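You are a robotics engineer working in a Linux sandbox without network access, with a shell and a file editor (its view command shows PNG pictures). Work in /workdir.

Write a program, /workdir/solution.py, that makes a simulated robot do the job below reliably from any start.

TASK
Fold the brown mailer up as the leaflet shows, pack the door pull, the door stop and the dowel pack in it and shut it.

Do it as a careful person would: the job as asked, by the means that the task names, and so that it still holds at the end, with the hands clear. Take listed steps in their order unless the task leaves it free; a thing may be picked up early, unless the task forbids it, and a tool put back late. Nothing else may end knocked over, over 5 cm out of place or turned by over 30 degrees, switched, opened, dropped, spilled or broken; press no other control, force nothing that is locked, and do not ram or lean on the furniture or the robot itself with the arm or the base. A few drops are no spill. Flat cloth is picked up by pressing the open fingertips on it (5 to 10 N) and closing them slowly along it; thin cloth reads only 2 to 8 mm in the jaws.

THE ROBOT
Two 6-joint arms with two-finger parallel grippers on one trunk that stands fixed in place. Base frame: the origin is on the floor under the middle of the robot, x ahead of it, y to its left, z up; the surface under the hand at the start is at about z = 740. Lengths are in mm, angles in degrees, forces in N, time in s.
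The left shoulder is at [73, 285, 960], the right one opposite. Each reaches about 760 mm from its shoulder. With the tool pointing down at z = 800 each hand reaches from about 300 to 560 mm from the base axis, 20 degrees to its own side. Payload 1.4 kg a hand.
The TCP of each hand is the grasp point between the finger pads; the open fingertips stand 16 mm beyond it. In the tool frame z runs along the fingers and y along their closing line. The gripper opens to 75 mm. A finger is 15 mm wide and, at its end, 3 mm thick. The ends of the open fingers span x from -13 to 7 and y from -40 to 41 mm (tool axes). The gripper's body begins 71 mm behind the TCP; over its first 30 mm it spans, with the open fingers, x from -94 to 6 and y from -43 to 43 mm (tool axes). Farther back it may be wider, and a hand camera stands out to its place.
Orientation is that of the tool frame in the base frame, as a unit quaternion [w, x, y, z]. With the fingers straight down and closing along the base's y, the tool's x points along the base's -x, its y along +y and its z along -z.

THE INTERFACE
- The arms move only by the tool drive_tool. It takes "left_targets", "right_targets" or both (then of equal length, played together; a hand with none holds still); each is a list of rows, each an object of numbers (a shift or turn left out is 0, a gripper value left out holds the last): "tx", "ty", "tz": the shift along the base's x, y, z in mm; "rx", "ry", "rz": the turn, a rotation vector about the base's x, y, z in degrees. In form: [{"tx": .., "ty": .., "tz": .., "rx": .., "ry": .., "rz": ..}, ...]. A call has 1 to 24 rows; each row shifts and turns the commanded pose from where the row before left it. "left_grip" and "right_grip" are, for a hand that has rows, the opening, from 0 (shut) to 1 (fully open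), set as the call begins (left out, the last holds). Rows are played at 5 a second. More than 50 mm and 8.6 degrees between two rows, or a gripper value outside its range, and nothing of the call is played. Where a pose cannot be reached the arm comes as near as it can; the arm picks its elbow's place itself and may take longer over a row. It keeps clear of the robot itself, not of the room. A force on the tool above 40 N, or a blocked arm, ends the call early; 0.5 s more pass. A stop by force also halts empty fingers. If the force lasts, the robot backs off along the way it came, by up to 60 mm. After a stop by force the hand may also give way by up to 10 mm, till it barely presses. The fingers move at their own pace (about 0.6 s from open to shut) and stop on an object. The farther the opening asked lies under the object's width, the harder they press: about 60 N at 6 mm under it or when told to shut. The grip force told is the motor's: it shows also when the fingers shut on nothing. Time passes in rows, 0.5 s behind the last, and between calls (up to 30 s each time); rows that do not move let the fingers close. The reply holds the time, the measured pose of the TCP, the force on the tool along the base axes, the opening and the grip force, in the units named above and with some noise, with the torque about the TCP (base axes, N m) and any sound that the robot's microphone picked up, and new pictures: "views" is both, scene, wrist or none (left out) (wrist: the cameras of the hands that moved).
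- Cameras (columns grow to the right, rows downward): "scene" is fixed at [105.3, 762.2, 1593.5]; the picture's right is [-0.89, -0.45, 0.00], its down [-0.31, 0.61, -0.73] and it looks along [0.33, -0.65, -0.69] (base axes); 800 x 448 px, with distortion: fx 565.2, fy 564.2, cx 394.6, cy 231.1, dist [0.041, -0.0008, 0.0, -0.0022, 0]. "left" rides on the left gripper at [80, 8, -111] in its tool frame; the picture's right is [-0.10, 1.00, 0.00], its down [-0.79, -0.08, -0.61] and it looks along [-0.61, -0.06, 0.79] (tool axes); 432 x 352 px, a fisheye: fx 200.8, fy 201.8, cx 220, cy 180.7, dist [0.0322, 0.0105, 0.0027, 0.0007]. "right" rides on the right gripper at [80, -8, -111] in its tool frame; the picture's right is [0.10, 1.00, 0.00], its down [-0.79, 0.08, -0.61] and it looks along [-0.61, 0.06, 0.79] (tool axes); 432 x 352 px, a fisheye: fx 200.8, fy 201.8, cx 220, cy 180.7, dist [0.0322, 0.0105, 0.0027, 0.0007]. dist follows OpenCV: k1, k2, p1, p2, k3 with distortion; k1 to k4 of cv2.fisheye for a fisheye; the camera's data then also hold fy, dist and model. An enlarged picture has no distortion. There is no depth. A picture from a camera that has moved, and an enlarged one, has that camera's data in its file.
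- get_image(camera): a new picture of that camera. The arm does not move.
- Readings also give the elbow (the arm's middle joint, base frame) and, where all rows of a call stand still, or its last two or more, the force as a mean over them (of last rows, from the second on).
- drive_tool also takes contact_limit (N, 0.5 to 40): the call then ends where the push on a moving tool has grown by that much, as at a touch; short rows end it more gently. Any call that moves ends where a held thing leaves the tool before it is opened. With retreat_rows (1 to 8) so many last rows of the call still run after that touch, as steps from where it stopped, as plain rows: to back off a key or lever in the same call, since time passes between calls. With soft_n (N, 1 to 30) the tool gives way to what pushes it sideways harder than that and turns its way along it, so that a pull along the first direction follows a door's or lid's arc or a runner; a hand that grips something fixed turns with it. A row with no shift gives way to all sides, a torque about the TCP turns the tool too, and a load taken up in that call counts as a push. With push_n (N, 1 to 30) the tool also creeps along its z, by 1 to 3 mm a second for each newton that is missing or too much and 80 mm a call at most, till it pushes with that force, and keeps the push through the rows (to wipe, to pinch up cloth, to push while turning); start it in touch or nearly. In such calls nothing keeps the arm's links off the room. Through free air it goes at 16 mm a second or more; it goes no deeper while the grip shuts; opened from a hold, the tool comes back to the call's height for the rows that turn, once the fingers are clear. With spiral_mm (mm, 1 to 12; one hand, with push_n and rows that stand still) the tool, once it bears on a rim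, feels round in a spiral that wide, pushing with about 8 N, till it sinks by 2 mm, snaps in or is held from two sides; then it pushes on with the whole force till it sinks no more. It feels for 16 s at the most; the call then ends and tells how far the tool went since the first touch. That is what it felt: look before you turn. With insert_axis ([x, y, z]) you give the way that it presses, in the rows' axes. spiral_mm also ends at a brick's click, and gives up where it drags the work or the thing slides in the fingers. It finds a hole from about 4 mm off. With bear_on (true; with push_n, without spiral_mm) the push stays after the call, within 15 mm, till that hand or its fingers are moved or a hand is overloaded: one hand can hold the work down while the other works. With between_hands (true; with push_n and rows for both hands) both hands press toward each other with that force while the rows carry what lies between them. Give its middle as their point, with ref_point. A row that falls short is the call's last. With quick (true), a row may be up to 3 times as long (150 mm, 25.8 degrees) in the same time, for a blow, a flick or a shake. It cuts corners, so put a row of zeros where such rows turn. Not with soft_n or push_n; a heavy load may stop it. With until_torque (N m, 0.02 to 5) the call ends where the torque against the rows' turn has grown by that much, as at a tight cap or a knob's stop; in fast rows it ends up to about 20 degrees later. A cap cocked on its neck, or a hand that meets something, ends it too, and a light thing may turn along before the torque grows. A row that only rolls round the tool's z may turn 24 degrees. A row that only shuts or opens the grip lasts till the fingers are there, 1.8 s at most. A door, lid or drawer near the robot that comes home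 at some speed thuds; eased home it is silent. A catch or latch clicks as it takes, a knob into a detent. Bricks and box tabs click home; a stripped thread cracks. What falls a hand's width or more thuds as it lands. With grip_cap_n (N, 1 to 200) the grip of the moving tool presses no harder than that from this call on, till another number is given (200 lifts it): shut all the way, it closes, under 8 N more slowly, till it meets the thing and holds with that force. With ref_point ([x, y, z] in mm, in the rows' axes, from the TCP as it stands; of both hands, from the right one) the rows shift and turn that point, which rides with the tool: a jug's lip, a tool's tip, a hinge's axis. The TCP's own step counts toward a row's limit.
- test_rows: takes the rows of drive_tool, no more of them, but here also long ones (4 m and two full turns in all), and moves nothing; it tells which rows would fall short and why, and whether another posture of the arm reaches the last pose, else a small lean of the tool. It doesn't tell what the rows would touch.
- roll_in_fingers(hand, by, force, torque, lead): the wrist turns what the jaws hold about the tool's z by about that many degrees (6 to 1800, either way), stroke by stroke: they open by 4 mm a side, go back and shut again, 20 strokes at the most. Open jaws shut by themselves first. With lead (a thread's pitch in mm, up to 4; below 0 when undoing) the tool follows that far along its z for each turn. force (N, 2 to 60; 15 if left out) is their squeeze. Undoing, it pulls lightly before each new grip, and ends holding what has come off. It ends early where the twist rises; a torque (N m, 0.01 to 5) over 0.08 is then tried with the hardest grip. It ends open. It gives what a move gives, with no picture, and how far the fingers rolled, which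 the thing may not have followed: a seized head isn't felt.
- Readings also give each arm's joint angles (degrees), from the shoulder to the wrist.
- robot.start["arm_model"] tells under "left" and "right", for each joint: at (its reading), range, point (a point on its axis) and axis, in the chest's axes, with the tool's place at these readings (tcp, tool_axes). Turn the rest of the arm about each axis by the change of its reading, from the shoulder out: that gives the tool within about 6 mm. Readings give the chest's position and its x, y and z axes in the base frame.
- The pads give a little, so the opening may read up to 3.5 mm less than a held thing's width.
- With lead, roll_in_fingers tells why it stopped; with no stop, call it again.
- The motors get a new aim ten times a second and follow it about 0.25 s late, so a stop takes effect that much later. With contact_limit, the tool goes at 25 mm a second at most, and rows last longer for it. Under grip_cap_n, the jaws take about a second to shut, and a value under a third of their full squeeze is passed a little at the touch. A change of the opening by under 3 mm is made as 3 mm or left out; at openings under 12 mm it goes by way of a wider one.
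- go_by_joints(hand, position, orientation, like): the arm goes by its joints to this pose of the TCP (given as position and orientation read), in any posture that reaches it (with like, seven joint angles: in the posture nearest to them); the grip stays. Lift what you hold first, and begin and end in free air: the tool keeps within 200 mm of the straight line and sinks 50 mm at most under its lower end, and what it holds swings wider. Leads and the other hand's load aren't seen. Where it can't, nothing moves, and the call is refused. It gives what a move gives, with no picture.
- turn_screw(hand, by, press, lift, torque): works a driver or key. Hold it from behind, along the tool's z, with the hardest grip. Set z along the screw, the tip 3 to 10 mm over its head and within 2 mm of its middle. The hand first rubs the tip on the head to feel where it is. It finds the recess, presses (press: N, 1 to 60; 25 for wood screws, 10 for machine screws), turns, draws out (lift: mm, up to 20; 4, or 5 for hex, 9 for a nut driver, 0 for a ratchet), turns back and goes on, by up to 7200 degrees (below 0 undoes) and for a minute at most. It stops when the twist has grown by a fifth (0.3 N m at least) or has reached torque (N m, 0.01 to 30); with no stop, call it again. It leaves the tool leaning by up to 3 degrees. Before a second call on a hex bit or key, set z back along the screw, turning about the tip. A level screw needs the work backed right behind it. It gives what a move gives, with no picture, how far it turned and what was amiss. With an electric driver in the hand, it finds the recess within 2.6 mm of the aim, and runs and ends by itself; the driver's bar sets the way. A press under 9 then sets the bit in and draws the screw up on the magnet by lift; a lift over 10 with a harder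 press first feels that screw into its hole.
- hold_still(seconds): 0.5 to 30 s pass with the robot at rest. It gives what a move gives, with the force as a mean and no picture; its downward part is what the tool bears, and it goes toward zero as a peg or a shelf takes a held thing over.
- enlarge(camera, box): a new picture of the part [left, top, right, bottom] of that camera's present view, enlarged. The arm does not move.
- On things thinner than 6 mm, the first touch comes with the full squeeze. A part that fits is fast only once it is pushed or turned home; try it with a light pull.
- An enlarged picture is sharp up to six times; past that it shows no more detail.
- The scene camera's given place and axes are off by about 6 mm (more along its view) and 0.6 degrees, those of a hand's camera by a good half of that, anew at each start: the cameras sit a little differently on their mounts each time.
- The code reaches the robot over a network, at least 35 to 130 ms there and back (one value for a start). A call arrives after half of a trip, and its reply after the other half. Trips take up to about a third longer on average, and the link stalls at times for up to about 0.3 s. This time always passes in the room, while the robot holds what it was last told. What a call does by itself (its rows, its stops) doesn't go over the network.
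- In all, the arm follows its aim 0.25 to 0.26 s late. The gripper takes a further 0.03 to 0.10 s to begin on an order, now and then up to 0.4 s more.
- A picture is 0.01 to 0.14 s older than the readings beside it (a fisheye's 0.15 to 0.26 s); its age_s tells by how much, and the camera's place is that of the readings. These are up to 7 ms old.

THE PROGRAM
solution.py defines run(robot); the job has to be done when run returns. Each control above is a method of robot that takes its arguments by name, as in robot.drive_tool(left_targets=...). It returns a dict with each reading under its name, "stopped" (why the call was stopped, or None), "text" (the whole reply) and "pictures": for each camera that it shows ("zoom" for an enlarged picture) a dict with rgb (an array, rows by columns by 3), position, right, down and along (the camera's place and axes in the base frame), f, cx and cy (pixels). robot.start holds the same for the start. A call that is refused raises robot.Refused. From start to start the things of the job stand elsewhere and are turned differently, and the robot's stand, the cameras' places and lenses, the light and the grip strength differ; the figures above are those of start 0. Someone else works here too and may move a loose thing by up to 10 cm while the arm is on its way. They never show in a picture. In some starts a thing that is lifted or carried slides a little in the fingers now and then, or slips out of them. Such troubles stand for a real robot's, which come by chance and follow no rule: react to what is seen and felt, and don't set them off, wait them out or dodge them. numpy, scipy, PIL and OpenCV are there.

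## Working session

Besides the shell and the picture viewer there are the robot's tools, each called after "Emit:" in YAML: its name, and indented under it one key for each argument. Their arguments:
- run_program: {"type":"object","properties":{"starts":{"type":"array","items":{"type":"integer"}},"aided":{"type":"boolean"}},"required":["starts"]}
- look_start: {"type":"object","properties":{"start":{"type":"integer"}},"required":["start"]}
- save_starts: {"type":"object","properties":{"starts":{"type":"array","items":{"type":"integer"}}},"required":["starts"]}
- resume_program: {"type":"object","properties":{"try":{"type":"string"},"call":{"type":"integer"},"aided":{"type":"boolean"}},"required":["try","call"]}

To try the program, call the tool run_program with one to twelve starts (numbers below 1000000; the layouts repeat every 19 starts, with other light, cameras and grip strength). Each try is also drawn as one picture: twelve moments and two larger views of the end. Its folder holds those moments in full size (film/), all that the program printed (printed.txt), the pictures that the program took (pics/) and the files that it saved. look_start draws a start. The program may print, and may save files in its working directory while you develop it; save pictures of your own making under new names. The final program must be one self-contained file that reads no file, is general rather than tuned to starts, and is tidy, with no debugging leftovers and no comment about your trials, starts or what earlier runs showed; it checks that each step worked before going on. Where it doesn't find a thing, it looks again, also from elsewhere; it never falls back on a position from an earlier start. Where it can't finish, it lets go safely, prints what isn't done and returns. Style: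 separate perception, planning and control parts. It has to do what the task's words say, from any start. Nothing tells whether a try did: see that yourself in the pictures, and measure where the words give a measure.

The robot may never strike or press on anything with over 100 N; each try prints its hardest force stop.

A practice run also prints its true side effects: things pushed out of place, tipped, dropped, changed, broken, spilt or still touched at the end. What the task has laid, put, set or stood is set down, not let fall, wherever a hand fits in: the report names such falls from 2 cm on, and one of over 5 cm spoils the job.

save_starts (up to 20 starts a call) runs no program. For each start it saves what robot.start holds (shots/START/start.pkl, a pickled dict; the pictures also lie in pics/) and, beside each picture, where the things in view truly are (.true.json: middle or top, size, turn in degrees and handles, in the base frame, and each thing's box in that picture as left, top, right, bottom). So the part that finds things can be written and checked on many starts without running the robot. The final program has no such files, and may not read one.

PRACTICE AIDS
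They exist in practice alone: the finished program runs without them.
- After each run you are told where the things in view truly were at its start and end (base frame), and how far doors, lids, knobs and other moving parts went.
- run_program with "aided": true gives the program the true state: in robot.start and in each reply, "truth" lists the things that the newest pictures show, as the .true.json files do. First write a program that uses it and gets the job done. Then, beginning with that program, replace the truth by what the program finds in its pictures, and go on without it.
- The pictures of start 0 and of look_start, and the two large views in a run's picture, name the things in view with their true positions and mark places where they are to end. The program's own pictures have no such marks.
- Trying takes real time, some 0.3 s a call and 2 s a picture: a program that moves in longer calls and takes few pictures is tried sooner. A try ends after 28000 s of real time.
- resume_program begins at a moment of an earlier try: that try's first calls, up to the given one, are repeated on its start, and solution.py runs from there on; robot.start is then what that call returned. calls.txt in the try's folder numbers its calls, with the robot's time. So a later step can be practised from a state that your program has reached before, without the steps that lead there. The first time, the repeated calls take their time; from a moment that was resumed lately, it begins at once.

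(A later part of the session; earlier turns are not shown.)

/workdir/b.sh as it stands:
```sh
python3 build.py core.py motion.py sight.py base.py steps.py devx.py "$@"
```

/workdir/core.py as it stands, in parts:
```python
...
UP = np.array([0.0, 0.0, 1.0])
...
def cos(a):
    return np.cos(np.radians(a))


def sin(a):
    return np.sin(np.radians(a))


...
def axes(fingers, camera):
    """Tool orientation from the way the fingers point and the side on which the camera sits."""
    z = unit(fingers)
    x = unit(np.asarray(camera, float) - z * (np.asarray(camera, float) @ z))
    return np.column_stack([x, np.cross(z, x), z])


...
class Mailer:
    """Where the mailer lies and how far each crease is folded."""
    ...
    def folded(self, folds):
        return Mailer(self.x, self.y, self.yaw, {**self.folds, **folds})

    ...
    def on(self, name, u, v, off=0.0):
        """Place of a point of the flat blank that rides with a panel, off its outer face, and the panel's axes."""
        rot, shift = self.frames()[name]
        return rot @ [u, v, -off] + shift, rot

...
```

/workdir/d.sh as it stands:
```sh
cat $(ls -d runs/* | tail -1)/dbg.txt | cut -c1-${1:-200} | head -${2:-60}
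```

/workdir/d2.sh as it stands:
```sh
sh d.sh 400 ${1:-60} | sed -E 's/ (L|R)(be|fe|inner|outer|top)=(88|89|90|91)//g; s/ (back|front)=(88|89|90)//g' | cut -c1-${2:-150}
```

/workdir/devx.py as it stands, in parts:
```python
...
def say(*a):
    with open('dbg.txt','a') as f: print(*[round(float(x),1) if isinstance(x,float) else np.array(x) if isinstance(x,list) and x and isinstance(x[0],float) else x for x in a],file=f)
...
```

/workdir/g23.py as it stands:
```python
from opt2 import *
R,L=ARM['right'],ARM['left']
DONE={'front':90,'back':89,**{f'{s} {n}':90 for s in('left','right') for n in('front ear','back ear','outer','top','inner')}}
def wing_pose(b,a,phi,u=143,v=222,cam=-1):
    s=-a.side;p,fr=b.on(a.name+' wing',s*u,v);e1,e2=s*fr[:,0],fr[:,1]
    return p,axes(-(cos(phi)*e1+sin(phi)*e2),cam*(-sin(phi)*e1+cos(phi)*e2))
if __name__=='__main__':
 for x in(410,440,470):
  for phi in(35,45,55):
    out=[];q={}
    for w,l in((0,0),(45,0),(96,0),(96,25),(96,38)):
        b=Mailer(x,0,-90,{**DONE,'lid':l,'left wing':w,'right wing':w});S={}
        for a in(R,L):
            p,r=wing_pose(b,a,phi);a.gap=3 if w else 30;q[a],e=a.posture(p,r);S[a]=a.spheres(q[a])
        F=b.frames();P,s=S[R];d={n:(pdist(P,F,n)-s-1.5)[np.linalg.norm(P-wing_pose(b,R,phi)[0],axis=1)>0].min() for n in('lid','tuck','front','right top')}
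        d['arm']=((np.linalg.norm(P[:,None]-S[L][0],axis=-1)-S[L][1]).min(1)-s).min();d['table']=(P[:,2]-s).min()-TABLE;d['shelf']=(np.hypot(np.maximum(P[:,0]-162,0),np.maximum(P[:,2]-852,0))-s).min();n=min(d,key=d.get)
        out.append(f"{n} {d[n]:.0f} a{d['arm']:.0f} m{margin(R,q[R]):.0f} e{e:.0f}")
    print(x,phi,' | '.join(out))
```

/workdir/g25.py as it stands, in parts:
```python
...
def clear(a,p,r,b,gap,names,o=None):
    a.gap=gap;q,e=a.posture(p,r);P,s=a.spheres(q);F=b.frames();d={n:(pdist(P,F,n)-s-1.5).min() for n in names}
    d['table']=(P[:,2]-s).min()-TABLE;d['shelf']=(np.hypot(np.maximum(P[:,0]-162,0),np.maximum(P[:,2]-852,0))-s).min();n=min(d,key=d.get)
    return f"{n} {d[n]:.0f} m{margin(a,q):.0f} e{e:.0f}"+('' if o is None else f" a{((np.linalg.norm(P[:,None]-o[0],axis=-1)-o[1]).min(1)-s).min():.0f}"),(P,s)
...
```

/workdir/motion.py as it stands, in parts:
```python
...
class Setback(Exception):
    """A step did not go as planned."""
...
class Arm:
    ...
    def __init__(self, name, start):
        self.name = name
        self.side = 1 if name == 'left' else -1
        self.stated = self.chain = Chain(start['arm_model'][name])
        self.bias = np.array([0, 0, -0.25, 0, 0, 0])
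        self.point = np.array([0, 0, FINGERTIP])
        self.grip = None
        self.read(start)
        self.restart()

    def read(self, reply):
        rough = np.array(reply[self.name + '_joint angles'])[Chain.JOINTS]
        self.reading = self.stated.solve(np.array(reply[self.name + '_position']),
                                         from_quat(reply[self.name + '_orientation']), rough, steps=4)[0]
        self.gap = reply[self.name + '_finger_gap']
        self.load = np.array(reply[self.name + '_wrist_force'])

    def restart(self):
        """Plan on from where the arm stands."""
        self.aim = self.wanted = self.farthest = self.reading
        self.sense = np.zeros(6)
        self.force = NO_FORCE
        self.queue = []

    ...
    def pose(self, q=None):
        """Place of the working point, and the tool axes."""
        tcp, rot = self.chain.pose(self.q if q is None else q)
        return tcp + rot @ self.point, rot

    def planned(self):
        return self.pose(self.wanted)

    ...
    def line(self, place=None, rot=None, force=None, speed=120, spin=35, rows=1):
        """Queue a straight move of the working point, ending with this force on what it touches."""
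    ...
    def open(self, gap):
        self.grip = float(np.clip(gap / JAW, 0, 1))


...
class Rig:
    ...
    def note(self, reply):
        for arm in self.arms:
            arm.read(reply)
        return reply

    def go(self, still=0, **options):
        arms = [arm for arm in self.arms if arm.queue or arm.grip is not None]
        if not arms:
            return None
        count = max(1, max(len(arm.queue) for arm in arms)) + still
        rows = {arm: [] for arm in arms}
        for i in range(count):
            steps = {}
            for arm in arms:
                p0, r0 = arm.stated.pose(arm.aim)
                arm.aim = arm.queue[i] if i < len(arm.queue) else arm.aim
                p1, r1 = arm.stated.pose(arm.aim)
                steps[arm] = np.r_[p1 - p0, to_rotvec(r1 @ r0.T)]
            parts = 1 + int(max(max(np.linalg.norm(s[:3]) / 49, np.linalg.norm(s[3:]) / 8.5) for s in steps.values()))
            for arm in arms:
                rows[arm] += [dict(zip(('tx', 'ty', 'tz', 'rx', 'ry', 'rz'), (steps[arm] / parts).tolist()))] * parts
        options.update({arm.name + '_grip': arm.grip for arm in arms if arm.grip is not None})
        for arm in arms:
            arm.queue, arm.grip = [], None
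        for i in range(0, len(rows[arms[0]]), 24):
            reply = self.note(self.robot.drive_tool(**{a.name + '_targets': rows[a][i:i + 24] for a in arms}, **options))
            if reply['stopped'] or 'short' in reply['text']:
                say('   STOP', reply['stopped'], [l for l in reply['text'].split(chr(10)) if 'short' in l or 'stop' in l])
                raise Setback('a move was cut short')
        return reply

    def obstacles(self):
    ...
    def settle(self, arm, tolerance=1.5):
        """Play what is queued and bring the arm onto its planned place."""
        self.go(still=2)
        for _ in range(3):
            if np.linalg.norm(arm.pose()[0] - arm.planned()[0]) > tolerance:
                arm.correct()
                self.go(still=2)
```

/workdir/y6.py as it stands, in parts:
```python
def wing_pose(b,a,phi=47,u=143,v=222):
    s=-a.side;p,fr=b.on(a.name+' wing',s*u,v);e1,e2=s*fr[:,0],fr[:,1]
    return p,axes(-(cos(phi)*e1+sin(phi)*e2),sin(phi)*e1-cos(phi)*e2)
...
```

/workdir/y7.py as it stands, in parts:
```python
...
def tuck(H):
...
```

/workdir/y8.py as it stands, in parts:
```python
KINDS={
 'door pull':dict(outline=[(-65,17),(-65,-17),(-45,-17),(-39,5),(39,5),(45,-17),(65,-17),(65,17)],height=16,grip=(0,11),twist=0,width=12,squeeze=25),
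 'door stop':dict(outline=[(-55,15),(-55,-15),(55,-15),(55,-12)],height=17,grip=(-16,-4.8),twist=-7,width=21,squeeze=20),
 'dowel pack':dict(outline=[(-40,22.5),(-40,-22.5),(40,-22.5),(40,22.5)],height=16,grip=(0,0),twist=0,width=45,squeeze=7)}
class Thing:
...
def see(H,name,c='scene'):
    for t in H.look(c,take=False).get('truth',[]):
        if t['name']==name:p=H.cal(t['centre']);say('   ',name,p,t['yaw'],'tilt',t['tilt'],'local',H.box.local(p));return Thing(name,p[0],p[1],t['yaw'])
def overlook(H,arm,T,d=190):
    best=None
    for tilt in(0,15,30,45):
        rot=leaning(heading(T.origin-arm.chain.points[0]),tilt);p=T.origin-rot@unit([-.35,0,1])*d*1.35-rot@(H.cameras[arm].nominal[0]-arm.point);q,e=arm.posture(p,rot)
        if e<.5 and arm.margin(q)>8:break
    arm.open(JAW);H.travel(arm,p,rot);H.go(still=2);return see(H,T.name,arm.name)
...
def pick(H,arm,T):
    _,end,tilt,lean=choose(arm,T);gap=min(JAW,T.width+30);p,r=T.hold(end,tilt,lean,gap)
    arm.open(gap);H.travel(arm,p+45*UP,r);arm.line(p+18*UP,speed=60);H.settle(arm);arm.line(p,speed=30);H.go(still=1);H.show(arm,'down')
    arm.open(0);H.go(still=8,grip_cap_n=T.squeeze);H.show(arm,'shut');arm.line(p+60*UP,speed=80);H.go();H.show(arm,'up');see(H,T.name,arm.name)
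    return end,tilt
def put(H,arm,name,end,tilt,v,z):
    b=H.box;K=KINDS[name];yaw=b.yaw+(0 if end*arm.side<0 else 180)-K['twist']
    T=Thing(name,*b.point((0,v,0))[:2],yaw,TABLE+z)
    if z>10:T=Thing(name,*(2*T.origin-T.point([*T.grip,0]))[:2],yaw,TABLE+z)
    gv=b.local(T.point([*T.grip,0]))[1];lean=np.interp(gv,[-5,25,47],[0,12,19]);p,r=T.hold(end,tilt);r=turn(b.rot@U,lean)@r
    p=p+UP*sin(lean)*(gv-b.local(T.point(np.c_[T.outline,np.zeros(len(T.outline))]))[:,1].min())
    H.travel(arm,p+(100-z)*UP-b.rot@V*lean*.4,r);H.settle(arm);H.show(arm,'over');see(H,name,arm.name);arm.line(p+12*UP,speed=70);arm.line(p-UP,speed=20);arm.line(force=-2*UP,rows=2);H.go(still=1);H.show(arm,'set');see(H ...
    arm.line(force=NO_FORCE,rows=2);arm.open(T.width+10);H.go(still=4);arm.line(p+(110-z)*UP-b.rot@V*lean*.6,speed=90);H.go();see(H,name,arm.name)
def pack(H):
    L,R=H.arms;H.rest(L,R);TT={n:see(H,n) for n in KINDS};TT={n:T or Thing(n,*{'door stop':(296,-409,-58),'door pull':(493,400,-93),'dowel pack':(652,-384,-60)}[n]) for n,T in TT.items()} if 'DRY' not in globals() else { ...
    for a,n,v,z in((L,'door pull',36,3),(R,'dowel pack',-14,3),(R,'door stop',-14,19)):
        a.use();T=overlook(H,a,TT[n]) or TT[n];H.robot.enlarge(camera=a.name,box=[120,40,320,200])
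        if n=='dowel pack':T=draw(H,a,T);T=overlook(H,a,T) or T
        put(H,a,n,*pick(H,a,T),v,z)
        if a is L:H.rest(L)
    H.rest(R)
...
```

View /workdir/tmp/m.png

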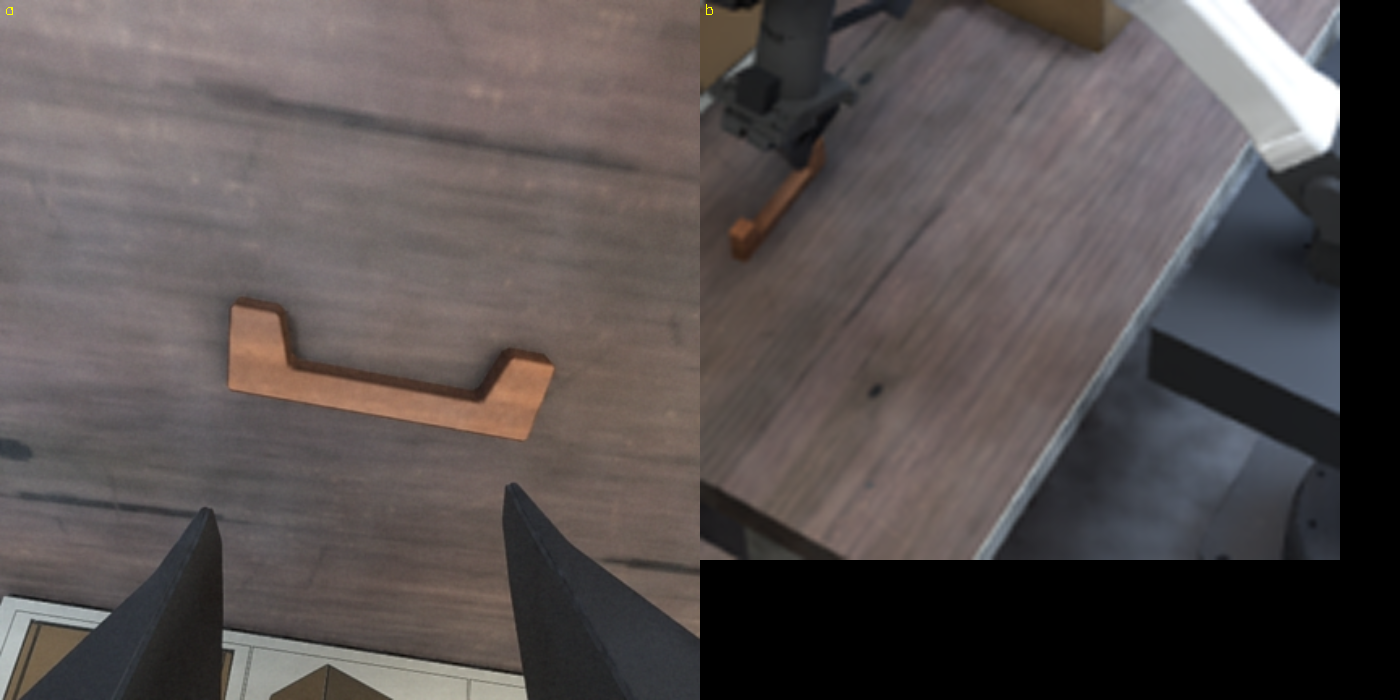

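```bash
cd /workdir
python3 - <<'E'
s=open('motion.py').read()
s=s.replace("""                raise Setback('a move was cut short')
        return reply
""","""                for arm in arms:
                    arm.restart()
                    arm.adrift = True
                raise Setback('a move was cut short')
        return reply

    def anchor(self, arm):
        \"\"\"In free air, tell the robot anew where the arm is to be, since a stop leaves that uncertain.\"\"\"
        tcp, rot = arm.stated.pose(arm.aim)
        x, y, z, w = Rotation.from_matrix(rot).as_quat()
        self.note(self.robot.go_by_joints(hand=arm.name, position=tcp.tolist(), orientation=[w, x, y, z],
                                          like=np.insert(arm.aim, 2, 0).tolist()))
        arm.adrift = False
""")
s=s.replace("""        self.grip = None
        self.read(start)""","""        self.grip = None
        self.adrift = False
        self.read(start)""")
open('motion.py','w').write(s)
s=open('y8.py').read()
s=s.replace("grip=(0,11),twist=0,width=12,squeeze=25),","grip=(0,11),twist=0,width=12,squeeze=25),\n 'up':dict(outline=[(-65,8),(-65,-8),(65,-8),(65,8)],height=34,grip=(0,0),twist=0,width=16,squeeze=25),")
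s=s.replace("return Thing(name,p[0],p[1],t['yaw'])","return Thing('up' if name=='door pull' and 755<p[2]<759 else name,p[0],p[1],t['yaw'])")
s=s.replace("if t['name']==name:","if t['name']==name.replace('up','door pull'):")
s=s.replace("TT={n:see(H,n) for n in KINDS}","TT={n:see(H,n) for n in KINDS if n!='up'}")
s=s.replace("        put(H,a,n,*pick(H,a,T),v,z)\n","""        for _ in range(3):
            try:put(H,a,T.name,*pick(H,a,T),v,z);break
            except Setback as e:
                say('setback',e);a.line(a.planned()[0]+60*UP);H.go();H.anchor(a);T=overlook(H,a,T) or T;H.robot.enlarge(camera=a.name,box=[120,40,320,200])
""")
s=s.replace(""" if 'DRY' not in globals() else {'door pull':Thing('door pull',493,400,-93),'door stop':Thing('door stop',296,-409,-58),'dowel pack':Thing('dowel pack',652,-384,-60)}""","")
open('y8.py','w').write(s)
E
sh b.sh y1.py y2.py y3.py y4.py y5.py y6.py y7.py y8.py 076_start13:281; python3 dry.py; grep -E "grasp|setback" tmp/dbg.txt
```

```text
   TRAVEL right lack 10.8 ends 17.9 105.0
   TRAVEL right lack 0.0 ends 64.1 2.7
setback a move was cut short
grasp (np.float64(24.969029647279772), 1, 20, 0)
grasp (np.float64(24.991506685320825), -1, 20, 0)
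grasp (np.float64(16.059710242155997), -1, 10, 0)
```

Emit:
resume_program:
  try: "076_start13"
  call: 281
  aided: true

```text
start 13: the program crashed; ended at 860 s after 109 calls; force stops 0; side effects: fittings left dust is still touched; picture: runs/077_start13/film.png
truly, at the start (base frame, mm): brown mailer middle [391.0, -43.0, 741.0], turned -131.0 degrees; door pull middle [493.0, 400.0, 748.0], turned -93.0 degrees; brown mailer inside top [394.0, -46.0, 743.0], turned -131.0 degrees; door stop middle [296.0, -409.0, 748.0], turned -58.0 degrees; dowel pack middle [652.0, -384.0, 748.0], turned -60.0 degrees; brown mailer front wall middle [315.0, 23.0, 741.0], turned to 0.0 degrees (shut 90.0, open 0.0); brown mailer right front ear middle [228.0, -78.0, 741.0], turned to -0.0 degrees (shut 90.0, open 0.0); brown mailer right wall top middle [268.0, -182.0, 741.0], turned to 0.0 degrees (shut 90.0, open 0.0); brown mailer right outer wall middle [295.0, -152.0, 741.0], turned to 0.0 degrees (shut 90.0, open 0.0); brown mailer right inner wall middle [242.0, -211.0, 741.0], turned to 0.0 degrees (shut 90.0, open 0.0); brown mailer left front ear middle [405.0, 123.0, 741.0], turned to -0.0 degrees (shut 90.0, open 0.0); brown mailer right back ear middle [377.0, -209.0, 741.0], turned to 0.0 degrees (shut 90.0, open 0.0); brown mailer left outer wall middle [486.0, 66.0, 741.0], turned to 0.0 degrees (shut 90.0, open 0.0); brown mailer back wall middle [466.0, -109.0, 741.0], turned to -0.0 degrees (shut 90.0, open 0.0); brown mailer right lid wing middle [458.0, -268.0, 741.0], turned to 0.0 degrees (shut 90.0, open 0.0); brown mailer left wall top middle [513.0, 96.0, 741.0], turned to 0.0 degrees (shut 90.0, open 0.0)
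truly, at the end (base frame, mm): brown mailer middle [297.0, 42.0, 741.0], turned -103.0 degrees; door pull middle [552.0, 396.0, 748.0], turned -95.0 degrees; brown mailer inside top [300.0, 41.0, 743.0], turned -103.0 degrees; door stop middle [268.0, 58.0, 767.0], turned 83.0 degrees; dowel pack middle [274.0, 49.0, 751.0], turned 76.0 degrees; brown mailer left lid wing middle [340.0, 141.0, 866.0], turned to 68.7 degrees (shut 90.0, open 0.0); brown mailer right lid wing middle [292.0, -73.0, 867.0], turned to 54.9 degrees (shut 90.0, open 0.0); brown mailer left wall top middle [321.0, 144.0, 814.0], turned to 90.4 degrees (shut 90.0, open 0.0); brown mailer lid middle [339.0, 32.0, 874.0], turned to 16.8 degrees (shut 90.0, open 0.0); brown mailer tuck flap middle [311.0, 38.0, 965.0], turned to -0.3 degrees (shut 90.0, open 0.0); brown mailer left outer wall middle [322.0, 147.0, 778.0], turned to 89.6 degrees (shut 90.0, open 0.0); brown mailer right wall top middle [272.0, -61.0, 814.0], turned to 90.6 degrees (shut 90.0, open 0.0); brown mailer left front ear middle [287.0, 152.0, 777.0], turned to 89.6 degrees (shut 90.0, open 0.0); brown mailer back wall middle [358.0, 27.0, 778.0], turned to 91.0 degrees (shut 90.0, open 0.0); brown mailer right inner wall middle [273.0, -57.0, 778.0], turned to 88.8 degrees (shut 90.0, open 0.0); brown mailer right outer wall middle [271.0, -64.0, 778.0], turned to 89.6 degrees (shut 90.0, open 0.0)
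truly, parts that move: brown mailer front wall turns from 90 (shut) to 0 (open) degrees: 0 at the start, 0 to 90 on the way, 89.6 at the end; brown mailer right front ear turns from 90 (shut) to 0 (open) degrees: -0 at the start, -0 to 89.6 on the way, 89.6 at the end; brown mailer right wall top turns from 90 (shut) to 0 (open) degrees: 0 at the start, 0 to 90.7 on the way, 90.6 at the end; brown mailer right outer wall turns from 90 (shut) to 0 (open) degrees: 0 at the start, 0 to 89.6 on the way, 89.6 at the end; brown mailer right inner wall turns from 90 (shut) to 0 (open) degrees: 0 at the start, 0 to 88.8 on the way, 88.8 at the end; brown mailer left front ear turns from 90 (shut) to 0 (open) degrees: -0 at the start, -0 to 89.6 on the way, 89.6 at the end; brown mailer right back ear turns from 90 (shut) to 0 (open) degrees: 0 at the start, 0 to 89.6 on the way, 89.6 at the end; brown mailer left outer wall turns from 90 (shut) to 0 (open) degrees: 0 at the start, 0 to 89.6 on the way, 89.6 at the end
Traceback (most recent call last):
  File "solution.py", line 1319, in run
    def run(robot): _run(Tape(robot))
                    ~~~~^^^^^^^^^^^^^
  File "solution.py", line 1294, in run
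    H=part5(robot);pack(H);H.look('scene');wings(H);tuck(H);shut(H)
                                                    ~~~~^^^
  File "solution.py", line 1218, in tuck
    L.use();L.open(62);H.travel(L,*stop_pose(b,22));H.go();H.box=b=Mailer(*b.point((0,-8,0))[:2],b.yaw,b.folds);L.line(*stop_pose(b,0),speed=40);H.go(still=1);H.show(L,'stop');H.look('left',take=False)
                       ~~~~~~~~^^^^^^^^^^^^^^^^^^^^
  File "solution.py", line 486, in travel
    raise Setback(f'the {arm.name} arm finds no free way')
<run_path>.Setback: the left arm finds no free way
```

```bash
cd /workdir; sh d2.sh 200 150 | grep -vE "TRUTH 4(39|40) -2[0-9] z741 yaw -9[34].5 tilt 0$"
```

```text
--- live after call 281
   STOP stopped in row 4 (left hand): the held thing left the tool; the commanded pose is now the measured one ['stopped in row 4 (left hand): the hel
setback a move was cut short
   SOUND heard: thud
[285]  TRUTH  
grasp (np.float64(24.969029647279772), 1, 20, 0)
[288] down l tip [-424.3   41.6    6. ] err [ 0.1 -0.2  0.3] [ 0.   0.1 -0. ] F [-0.6  0.2  1.5] gap 43.0
[289] shut l tip [-424.    41.7    5.2] err [ 0.4 -0.1 -0.5] [ 0.   0.1 -0. ] F [ 0.2 -0.7  0.2] gap 0.0
[290] up l tip [-424.9   45.5   61.5] err [-0.5  3.7 -4.2] [0.4 0.3 0. ] F [-0.2 -0.1 -1.3] gap 0.0
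    door pull [554.7 393.4 748. ] -95.0 tilt 180 local [-423.3   90.     8. ]
[295] over l tip [  0.   20.4 105.7] err [-0.   0.2 -1.2] [0.1 0.1 0.2] F [-0.9 -0.5  0.6] gap 0.0
    door pull [554.7 393.4 748. ] -95.0 tilt 180 local [-423.3   90.     8. ]
[297] set l tip [-1.  22.7  4.9] err [-1.  -2.3 -4.1] [-0.5  0.2 -0.2] F [1.1 1.1 2.2] gap 0.0
[298]  TRUTH 439 -24 z742 yaw -93.5 tilt 1 lid=-2
    door pull [554.7 393.4 748. ] -95.0 tilt 180 local [-423.3   90.     8. ]
[301]  TRUTH 438 -24 z741 yaw -93.5 tilt 0 lid=-2
    door pull [554.7 393.4 748. ] -95.0 tilt 180 local [-423.3   90.     8. ]
[305]  TRUTH 438 -24 z741 yaw -93.5 tilt 0 lid=-2
    dowel pack [ 647.7 -387.5  748. ] -60.0 tilt 0 local [350.4 230.7   8. ]
[307] press r tip [348.8 228.6  17.6] err [-1.6 -2.1 -2.4] [-0.7  0.2  0.3] F [-0.8 -0.6  6. ] gap 15.3
[308]  TRUTH 438 -24 z741 yaw -93.5 tilt 0 lid=-2
    dowel pack [ 647.7 -387.5  748. ] -60.0 tilt 0 local [350.4 230.7   8. ]
[309] drawn r tip [337.6 102.2  16.8] err [-2.1 -4.7 -3.2] [-0.7  0.1  0.5] F [-0.3  3.3  3.6] gap 15.3
[310]  TRUTH 438 -24 z741 yaw -93.5 tilt 0 lid=-2
    dowel pack [ 524.9 -368.4  748. ] -60.0 tilt 0 local [338.9 106.9   8. ]
[313]  TRUTH 438 -24 z741 yaw -93.5 tilt 0 lid=-2
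    dowel pack [ 524.9 -368.4  748. ] -60.0 tilt 0 local [338.9 106.9   8. ]
grasp (np.float64(24.991462372072828), -1, 20, 0)
[317] down r tip [338.2 106.1   5.5] err [-0.7 -0.8 -0.2] [ 0.  -0.1 -0.1] F [-1.2 -1.   0.5] gap 74.5
[318] shut r tip [338.8 105.2   2.8] err [-0.1 -1.6 -3. ] [-0.  -0.2 -0.1] F [-1.1  0.3  3.5] gap 44.5
[319] up r tip [338.9 106.8  61.6] err [ 0.  -0.1 -4.1] [ 0.3 -0.3 -0.2] F [-0.8 -1.3 -1.2] gap 44.5
[320]  TRUTH 438 -24 z741 yaw -93.5 tilt 0 lid=-2
    dowel pack [ 523.9 -369.4  807. ] -60.0 tilt 0 local [339.9 105.9  67. ]
[325] over r tip [  0.2 -13.8 108.8] err [0.3 0.2 3. ] [ 0.2  0.2 -0.2] F [-0.7  0.6 -0.5] gap 44.5
[326]  TRUTH 438 -24 z741 yaw -93.5 tilt 0 lid=-2
    dowel pack [424.  -23.5 854. ] 87.0 tilt 0 local [  0.8 -15.  114. ]
[327] set r tip [ -2.  -15.2   6.3] err [-2.  -1.2 -1.4] [0.  0.2 0. ] F [0.9 0.7 3.8] gap 44.5
[328]  TRUTH 438 -24 z741 yaw -93.5 tilt 0
    dowel pack [424.  -20.5 751. ] 87.0 tilt 0 local [ -2.2 -15.1  11. ]
[331]  TRUTH 431 -25 z741 yaw -94.5 tilt 0 lid=-1
    dowel pack [417.  -21.4 751. ] 86.0 tilt 0 local [ -0.8 -22.1  11. ]
   TRAVEL right lack 10.8 ends 17.9 105.0
[334]  TRUTH 431 -25 z741 yaw -94.5 tilt 0 lid=-1
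    door stop [ 291.5 -409.3  748. ] -58.0 tilt 0 local [ 394.  -123.5    8. ]
grasp (np.float64(16.059710242155997), -1, 10, 0)
[338] down r tip [ 381.6 -142.1    1.1] err [-1.4 -4.9 -3.6] [-0.8 -0.1  0.4] F [0.1 0.  1.5] gap 51.0
[339] shut r tip [ 381.4 -143.2   -0.6] err [-1.5 -6.  -5.2] [-0.8 -0.1  0.3] F [-0.   0.5  4.8] gap 24.4
[340] up r tip [ 385.6 -133.8   63.9] err [ 2.6  3.4 -0.7] [ 1.2 -1.   0.3] F [ 0.3 -0.3 -1.2] gap 24.4
[341]  TRUTH 431 -25 z741 yaw -94.5 tilt 0 lid=-1
    door stop [ 294.5 -413.3  815. ] -57.0 tilt 1 local [ 397.8 -120.3   75. ]
   TRAVEL right lack 0.2 ends 64.1 2.7
[346] over r tip [  2.8 -15.2 102.9] err [ 1.8 -1.2 -1.7] [-0.3 -0.3 -0. ] F [-0.3 -0.9 -1.1] gap 24.4
[347]  TRUTH 434 -23 z741 yaw -92.5 tilt 0
    door stop [418.1  -9.4 852. ] 94.0 tilt 0 local [-12.9 -21.7 112. ]
[348] set r tip [  1.4 -14.4  19. ] err [ 0.4 -0.4 -3.6] [ 0.2  0.1 -0.2] F [-1.1  0.4  3. ] gap 24.4
[349]  TRUTH 434 -23 z741 yaw -92.5 tilt 0
    door stop [420.1  -8.4 768. ] 94.0 tilt 0 local [-14.  -19.8  28. ]
[352]  TRUTH 436 -21 z741 yaw -93.5 tilt 0 lid=-1
    door stop [422.1  -7.5 767. ] 92.0 tilt 0 local [-15.1 -17.8  27. ]
[355]  TRUTH 436 -21 z741 yaw -93.5 tilt 0
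[361] gripped l tip [-142.    64.4  156.5] err [ 1.  -0.8 -3. ] [-0.3  0.1 -0.1] F [-0.1  4.4 -0.2] gap 2.4
[361] gripped r tip [141.5  65.2 156.1] err [-1.5  0.1 -3.4] [0.  0.  0.1] F [0.4 0.3 3.1] gap 2.4
[362]  TRUTH 435 -22 z742 yaw -93.5 tilt 0 Lwing=-1
[363] (np.float64(96.0), 0) l tip [-94.2  19.4 156.8] err [-1.9 -0.8 -3.3] [-0.2  0.6 -0. ] F [-2.  -2.6 -1.4] gap 2.4
[363] (np.float64(96.0), 0) r tip [ 92.9  19.6 156.9] err [ 0.6 -0.7 -3.1] [ 0.1 -0.5  0.6] F [ 3.2 -0.9  0.8] gap 2.4
[364]  TRUTH 435 -20 z742 yaw -93.5 tilt 0 Lwing=94 Rwing=96
[365] (96, np.float64(39.0)) l tip [-96.  -25.2 110.1] err [-3.6 -1.6 -2.8] [-0.5  0.6  1.1] F [-0.1  0.4  2. ] gap 2.4
[365] (96, np.float64(39.0)) r tip [ 93.  -25.3 112.4] err [ 0.7 -1.7 -0.5] [ 0.4  0.  -0.8] F [ 0.6 -0.4  3.1] gap 2.4
[366]  TRUTH 438 -19 z742 yaw -92.5 tilt 0 Lwing=95 lid=38 Rwing=97
[367] peak l tip [-100.3  -26.4  108.6] err [-3.2 -1.9 -2.6] [-0.3  0.9  0.4] F [-0.1 -0.4  3.5] gap 2.4
[367] peak r tip [ 97.7 -24.7 110.7] err [ 0.6 -0.3 -0.5] [ 0.3  0.3 -0.7] F [ 2.  -2.5  2.2] gap 2.4
[368]  TRUTH 466 -5 z741 yaw -92.5 tilt 0 Lwing=88 lid=39 Rwing=92
[370]  TRUTH 467 -5 z742 yaw -92.5 tilt 0 Lwing=88 lid=39 Rwing=88
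[372]  TRUTH 467 -5 z742 yaw -92.5 tilt 0 Lwing=88 lid=39 Rwing=88
[374] behind r tip [  2.9   9.6 152.6] err [-2.1  2.5 -1. ] [0.9 0.2 0.1] F [-2.2  3.6  1.5] gap 0.0
[375]  TRUTH 466 -6 z742 yaw -92.5 tilt 0 Lwing=88 lid=39 Rwing=88
[377]  TRUTH 466 -6 z742 yaw -92.5 tilt 0 Lwing=88 lid=38 Rwing=88
[379]  TRUTH 466 -6 z743 yaw -92.5 tilt 1 back=91 Lwing=88 lid=37 Rwing=88
[380] 62.0 r tip [  5.6 -16.9 121.3] err [ 0.5  3.2 -2. ] [ 0.7 -0.3 -0.1] F [-2.   4.1 -0.4] gap 0.0
[381]  TRUTH 399 -5 z741 yaw -104.5 tilt 0 back=91 Lwing=84 lid=25 Rwing=84
[382] 88.0 r tip [  4.5 -21.8  86.8] err [-0.5 11.1  5.7] [ 2.1  0.6 -0.4] F [0.  1.2 2.4] gap 0.0
[383]  TRUTH 377 -0 z741 yaw -104.5 tilt 0 back=91 Lwing=84 lid=23 Rwing=84
[384] down r tip [  9.4 -25.3  72.3] err [ 4.4  7.6 -8.8] [ 1.9 -1.4 -0.3] F [1.1 1.2 9.2] gap 0.0
[385]  TRUTH 371 1 z741 yaw -104.5 tilt 0 back=91 Lwing=82 lid=21 Rwing=82
[386] dragged r tip [ -26.7 -100.7   72.4] err [10.9 -1.1 -8.7] [-0.4 -2.5 -0.2] F [-0.4  2.9  7.6] gap 0.0
[387]  TRUTH 298 42 z741 yaw -104.5 tilt 0 back=91 Lwing=80 lid=19 Rwing=80
[389]  TRUTH 297 42 z741 yaw -103.5 tilt 0 back=91 Lwing=69 lid=17 Rwing=55
[390]  TRUTH 297 42 z741 yaw -103.5 tilt 0 back=91 Lwing=69 lid=17 Rwing=55
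   TRAVEL left lack 14.0 ends -8.3 -13.2
```

```bash
cd /workdir
cat > g32.py <<'E'
from g25 import *
def tg(b,dl,cam,u,r):
    p,fr=b.on('tuck',u,261.4+r);e1,e2=fr[:,0],fr[:,1]
    return p,axes(-(cos(dl)*e1+sin(dl)*e2),cam*(sin(dl)*e1-cos(dl)*e2))
b0=Mailer(468,-5,-92,{**DONE,'left wing':89,'right wing':89,'lid':39})
ow=clear(L,*wing_pose(b0,L,47),b0,22,['lid'])[1]
for cam in(1,-1):
  for dl,u in((35,65),(50,55),(65,45),(80,35)):
    print(cam,dl,' | '.join(clear(R,*tg(b0.folded({'lid':l,'tuck':a}),dl,cam,u,42),b0.folded({'lid':l,'tuck':a}),g,['lid','right wing','front','right top'],o)[0] for l,a,g,o in((39,0,50,ow),(60,0,3,None),(70,0,3,None),(78,0,3,None),(70,25,3,None),(60,50,3,None))))
E
python3 g32.py
```

```text
1 35 lid 45 m24 e0 a122 | lid 33 m0 e9 | lid 11 m0 e35 | lid 7 m0 e45 | lid 6 m0 e69 | lid 9 m0 e88
1 50 lid 46 m31 e0 a100 | lid 38 m2 e0 | lid 28 m0 e20 | lid 27 m0 e28 | lid 30 m0 e64 | lid 26 m0 e98
1 65 lid 47 m41 e0 a67 | lid 39 m12 e0 | lid 39 m4 e0 | shelf 16 m0 e2 | shelf 17 m0 e49 | shelf 20 m0 e91
1 80 lid 47 m56 e0 a35 | lid 40 m26 e0 | lid 40 m18 e0 | shelf 14 m16 e0 | shelf -6 m0 e31 | shelf -3 m0 e78
-1 35 lid 40 m14 e0 a123 | lid 32 m6 e0 | lid 32 m0 e0 | lid 27 m0 e21 | lid 20 m0 e46 | lid 13 m0 e64
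-1 50 lid 45 m11 e0 a112 | lid 37 m1 e0 | lid 23 m0 e18 | lid 22 m0 e30 | lid 22 m0 e62 | lid 19 m0 e87
-1 65 lid 46 m6 e0 a101 | lid 39 m2 e0 | lid 25 m0 e22 | lid 21 m0 e30 | lid 23 m0 e65 | lid 25 m0 e100
-1 80 lid 46 m0 e5 a71 | lid 40 m1 e0 | lid 40 m1 e0 | shelf 21 m0 e3 | shelf 22 m0 e51 | shelf 29 m0 e95
```

```bash
cd /workdir; cat > g33.py <<'E'
from g25 import *
def tg(b,dl,cam,u,r):
    p,fr=b.on('tuck',u,261.4+r);e1,e2=fr[:,0],fr[:,1]
    return p,axes(-(cos(dl)*e1+sin(dl)*e2),cam*(sin(dl)*e1-cos(dl)*e2))
if __name__=='__main__':
 W={**DONE,'left wing':89,'right wing':89}
 b0=Mailer(468,-5,-92,{**W,'lid':39})
 ow=clear(L,*wing_pose(b0,L,47),b0,22,['lid'])[1];N=['lid','right wing','front','right top']
 for cam in(1,-1):
  for dl in(10,0,-15,-30):
    print(cam,dl,'start',clear(R,*tg(b0,dl,cam,72,40),b0,40,N,ow)[0],tg(b0,dl,cam,72,40)[1][:,0])
    for x,y,yaw in((468,-5,-92),(468,-40,-110),(440,-40,-120)):
        b1=Mailer(x,y,yaw,W);print('     ',x,y,yaw,' | '.join(clear(R,*tg(b1.folded({'lid':l,'tuck':a}),dl,cam,72,40),b1.folded({'lid':l,'tuck':a}),3,N)[0] for l,a in((50,30),(55,65),(55,100),(66,108))))
E
python3 g33.py
```

```text
1 10 start lid 39 m17 e0 a132 [ 0.6 -0.2 -0.8]
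      468 -5 -92 lid 32 m0 e5 | lid 8 m0 e59 | right wing 4 m0 e55 | table -12 m0 e50
      468 -40 -110 lid 6 m0 e42 | lid 3 m0 e77 | table 11 m0 e95 | table -11 m0 e86
      440 -40 -120 lid 15 m0 e71 | lid 4 m0 e96 | table 11 m0 e128 | table -9 m0 e118
1 0 start lid 38 m7 e0 a133 [ 0.6 -0.  -0.8]
      468 -5 -92 lid 32 m0 e4 | right wing 24 m0 e31 | right wing 3 m0 e27 | table -8 m0 e25
      468 -40 -110 lid 17 m0 e27 | lid 12 m0 e63 | right wing 9 m0 e74 | table -2 m0 e69
      440 -40 -120 lid -3 m0 e67 | lid -9 m0 e82 | table 16 m0 e110 | table 3 m0 e103
1 -15 start lid 33 m0 e40 a131 [ 0.6  0.2 -0.8]
      468 -5 -92 lid 27 m0 e25 | right wing 18 m0 e0 | right wing 2 m0 e3 | right top -3 m0 e2
      468 -40 -110 lid 23 m0 e17 | right wing 17 m0 e45 | right wing -1 m0 e52 | right wing -5 m0 e49
      440 -40 -120 lid -1 m0 e44 | lid -6 m0 e62 | right wing 17 m0 e88 | right top 8 m0 e85
1 -30 start lid 29 m0 e89 a118 [ 0.6  0.5 -0.7]
      468 -5 -92 lid 22 m0 e71 | right wing 11 m1 e0 | right wing -1 m10 e0 | right wing -3 m10 e0
      468 -40 -110 lid 17 m0 e26 | right wing 11 m0 e22 | right wing -2 m0 e34 | right wing -5 m0 e35
      440 -40 -120 lid 12 m0 e27 | right wing 9 m0 e56 | right wing 5 m0 e72 | right wing 5 m0 e73
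-1 10 start lid 24 m5 e0 a133 [-0.6  0.2  0.8]
      468 -5 -92 lid 14 m6 e0 | lid 9 m0 e20 | right wing -0 m0 e32 | table -25 m0 e37
      468 -40 -110 lid 12 m0 e13 | lid 2 m0 e37 | lid -1 m0 e46 | table -10 m0 e53
      440 -40 -120 lid -3 m0 e38 | lid -6 m0 e55 | lid -9 m0 e62 | lid -7 m0 e71
-1 0 start right wing 19 m0 e11 a136 [-0.6  0.   0.8]
      468 -5 -92 lid 6 m4 e0 | right wing 5 m1 e0 | right wing 1 m1 e0 | table -25 m0 e2
      468 -40 -110 lid 4 m0 e10 | lid 2 m0 e13 | right wing -1 m0 e13 | table -11 m0 e19
      440 -40 -120 lid 2 m0 e27 | lid -5 m0 e30 | right wing -5 m0 e30 | right wing -8 m0 e39
-1 -15 start right wing 8 m0 e45 a132 [-0.6 -0.2  0.8]
      468 -5 -92 lid -3 m0 e20 | lid -5 m6 e0 | lid -8 m12 e0 | lid -8 m16 e0
      468 -40 -110 lid -6 m0 e11 | lid -5 m13 e0 | lid -8 m19 e0 | lid -8 m12 e0
      440 -40 -120 lid -7 m0 e22 | lid -5 m6 e0 | lid -8 m2 e0 | right wing -9 m0 e7
-1 -30 start right wing -2 m0 e91 a124 [-0.6 -0.5  0.7]
      468 -5 -92 lid -10 m0 e61 | lid -8 m0 e12 | right wing -6 m25 e0 | right wing -7 m30 e0
      468 -40 -110 lid -8 m0 e25 | lid -8 m12 e0 | right wing -6 m29 e0 | right wing -7 m22 e0
      440 -40 -120 lid -8 m0 e21 | lid -8 m18 e0 | right wing -6 m16 e0 | right wing -7 m7 e0
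```

```bash
cd /workdir; cat > g34.py <<'E'
from g33 import *
N=['lid','tuck','front','right top','left top']
print('tuck grip')
for x in(420,450):
 for dl,u in((90,10),(80,30),(65,40)):
  for cam in(1,):
    out=[]
    for l,a in((0,0),(10,0),(0,50),(-10,100),(-10,108),(-20,110)):
        b=Mailer(x,0,-90,{**DONE,'lid':l,'tuck':a});c,ow=clear(L,*wing_pose(b,L,35,147,219),b,3,N)
        out.append(clear(R,*tg(b,dl,cam,u,42),b,30,['lid','right wing','front'],ow)[0])
    print(x,dl,' | '.join(out))
print('wing grips')
for phi,u,v in((35,147,219),(38,149,217),(30,146,221)):
    out=[]
    for x,w,l,a,g in((430,0,-15,100,3),(430,0,0,55,32),(450,96,0,55,3),(480,90,33,55,3),(480,88,33,65,22),(510,90,33,55,3)):
        b=Mailer(x,0,-90,{**DONE,'lid':l,'tuck':a,'left wing':w,'right wing':w});out.append(clear(L,*wing_pose(b,L,phi,u,v),b,g,N)[0])
    print(phi,' | '.join(out))
    for x in(480,510):
        b=Mailer(x,0,-90,{**DONE,'lid':33,'tuck':55,'left wing':88,'right wing':88});p,r=wing_pose(b,L,phi,u,v);print('    exit',x,clear(L,p-25*r[:,2],r,b,22,N)[0])
E
python3 g34.py
```

```text
tuck grip
420 90 lid 23 m0 e57 a104 | lid 36 m0 e22 a92 | lid 44 m51 e0 a87 | lid 37 m18 e0 a115 | lid 33 m0 e5 a110 | lid 32 m19 e0 a106
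420 80 lid 29 m0 e35 a132 | lid 43 m2 e0 a122 | lid 43 m52 e0 a124 | lid 36 m10 e0 a146 | lid 32 m0 e13 a140 | lid 31 m11 e0 a137
420 65 lid 38 m0 e11 a158 | lid 42 m22 e0 a157 | lid 42 m39 e0 a159 | lid 35 m3 e0 a178 | lid 30 m0 e21 a171 | lid 31 m4 e0 a169
450 90 lid 23 m0 e69 a109 | lid 33 m0 e32 a97 | lid 44 m53 e0 a87 | lid 37 m20 e0 a115 | lid 33 m0 e0 a111 | lid 32 m22 e0 a101
450 80 lid 26 m0 e48 a136 | lid 39 m0 e10 a125 | lid 43 m57 e0 a124 | lid 36 m13 e0 a146 | lid 32 m0 e7 a140 | lid 31 m14 e0 a133
450 65 lid 33 m0 e25 a161 | lid 42 m16 e0 a157 | lid 42 m44 e0 a159 | lid 35 m7 e0 a178 | lid 30 m0 e15 a171 | lid 31 m8 e0 a165
wing grips
35 lid 44 m0 e5 | lid 48 m28 e0 | tuck 3 m40 e0 | tuck 3 m0 e3 | tuck -8 m0 e4 | tuck 5 m1 e0
    exit 480 tuck 17 m0 e8
    exit 510 table 15 m0 e3
38 lid 46 m0 e7 | lid 50 m28 e0 | tuck 1 m43 e0 | tuck 4 m5 e0 | tuck -6 m4 e0 | tuck 4 m8 e0
    exit 480 table 18 m1 e0
    exit 510 table 18 m5 e0
30 lid 44 m0 e4 | lid 48 m28 e0 | tuck 6 m36 e0 | tuck -2 m0 e19 | tuck -9 m0 e20 | tuck 1 m0 e14
    exit 480 tuck 14 m0 e24
    exit 510 tuck 15 m0 e20
```

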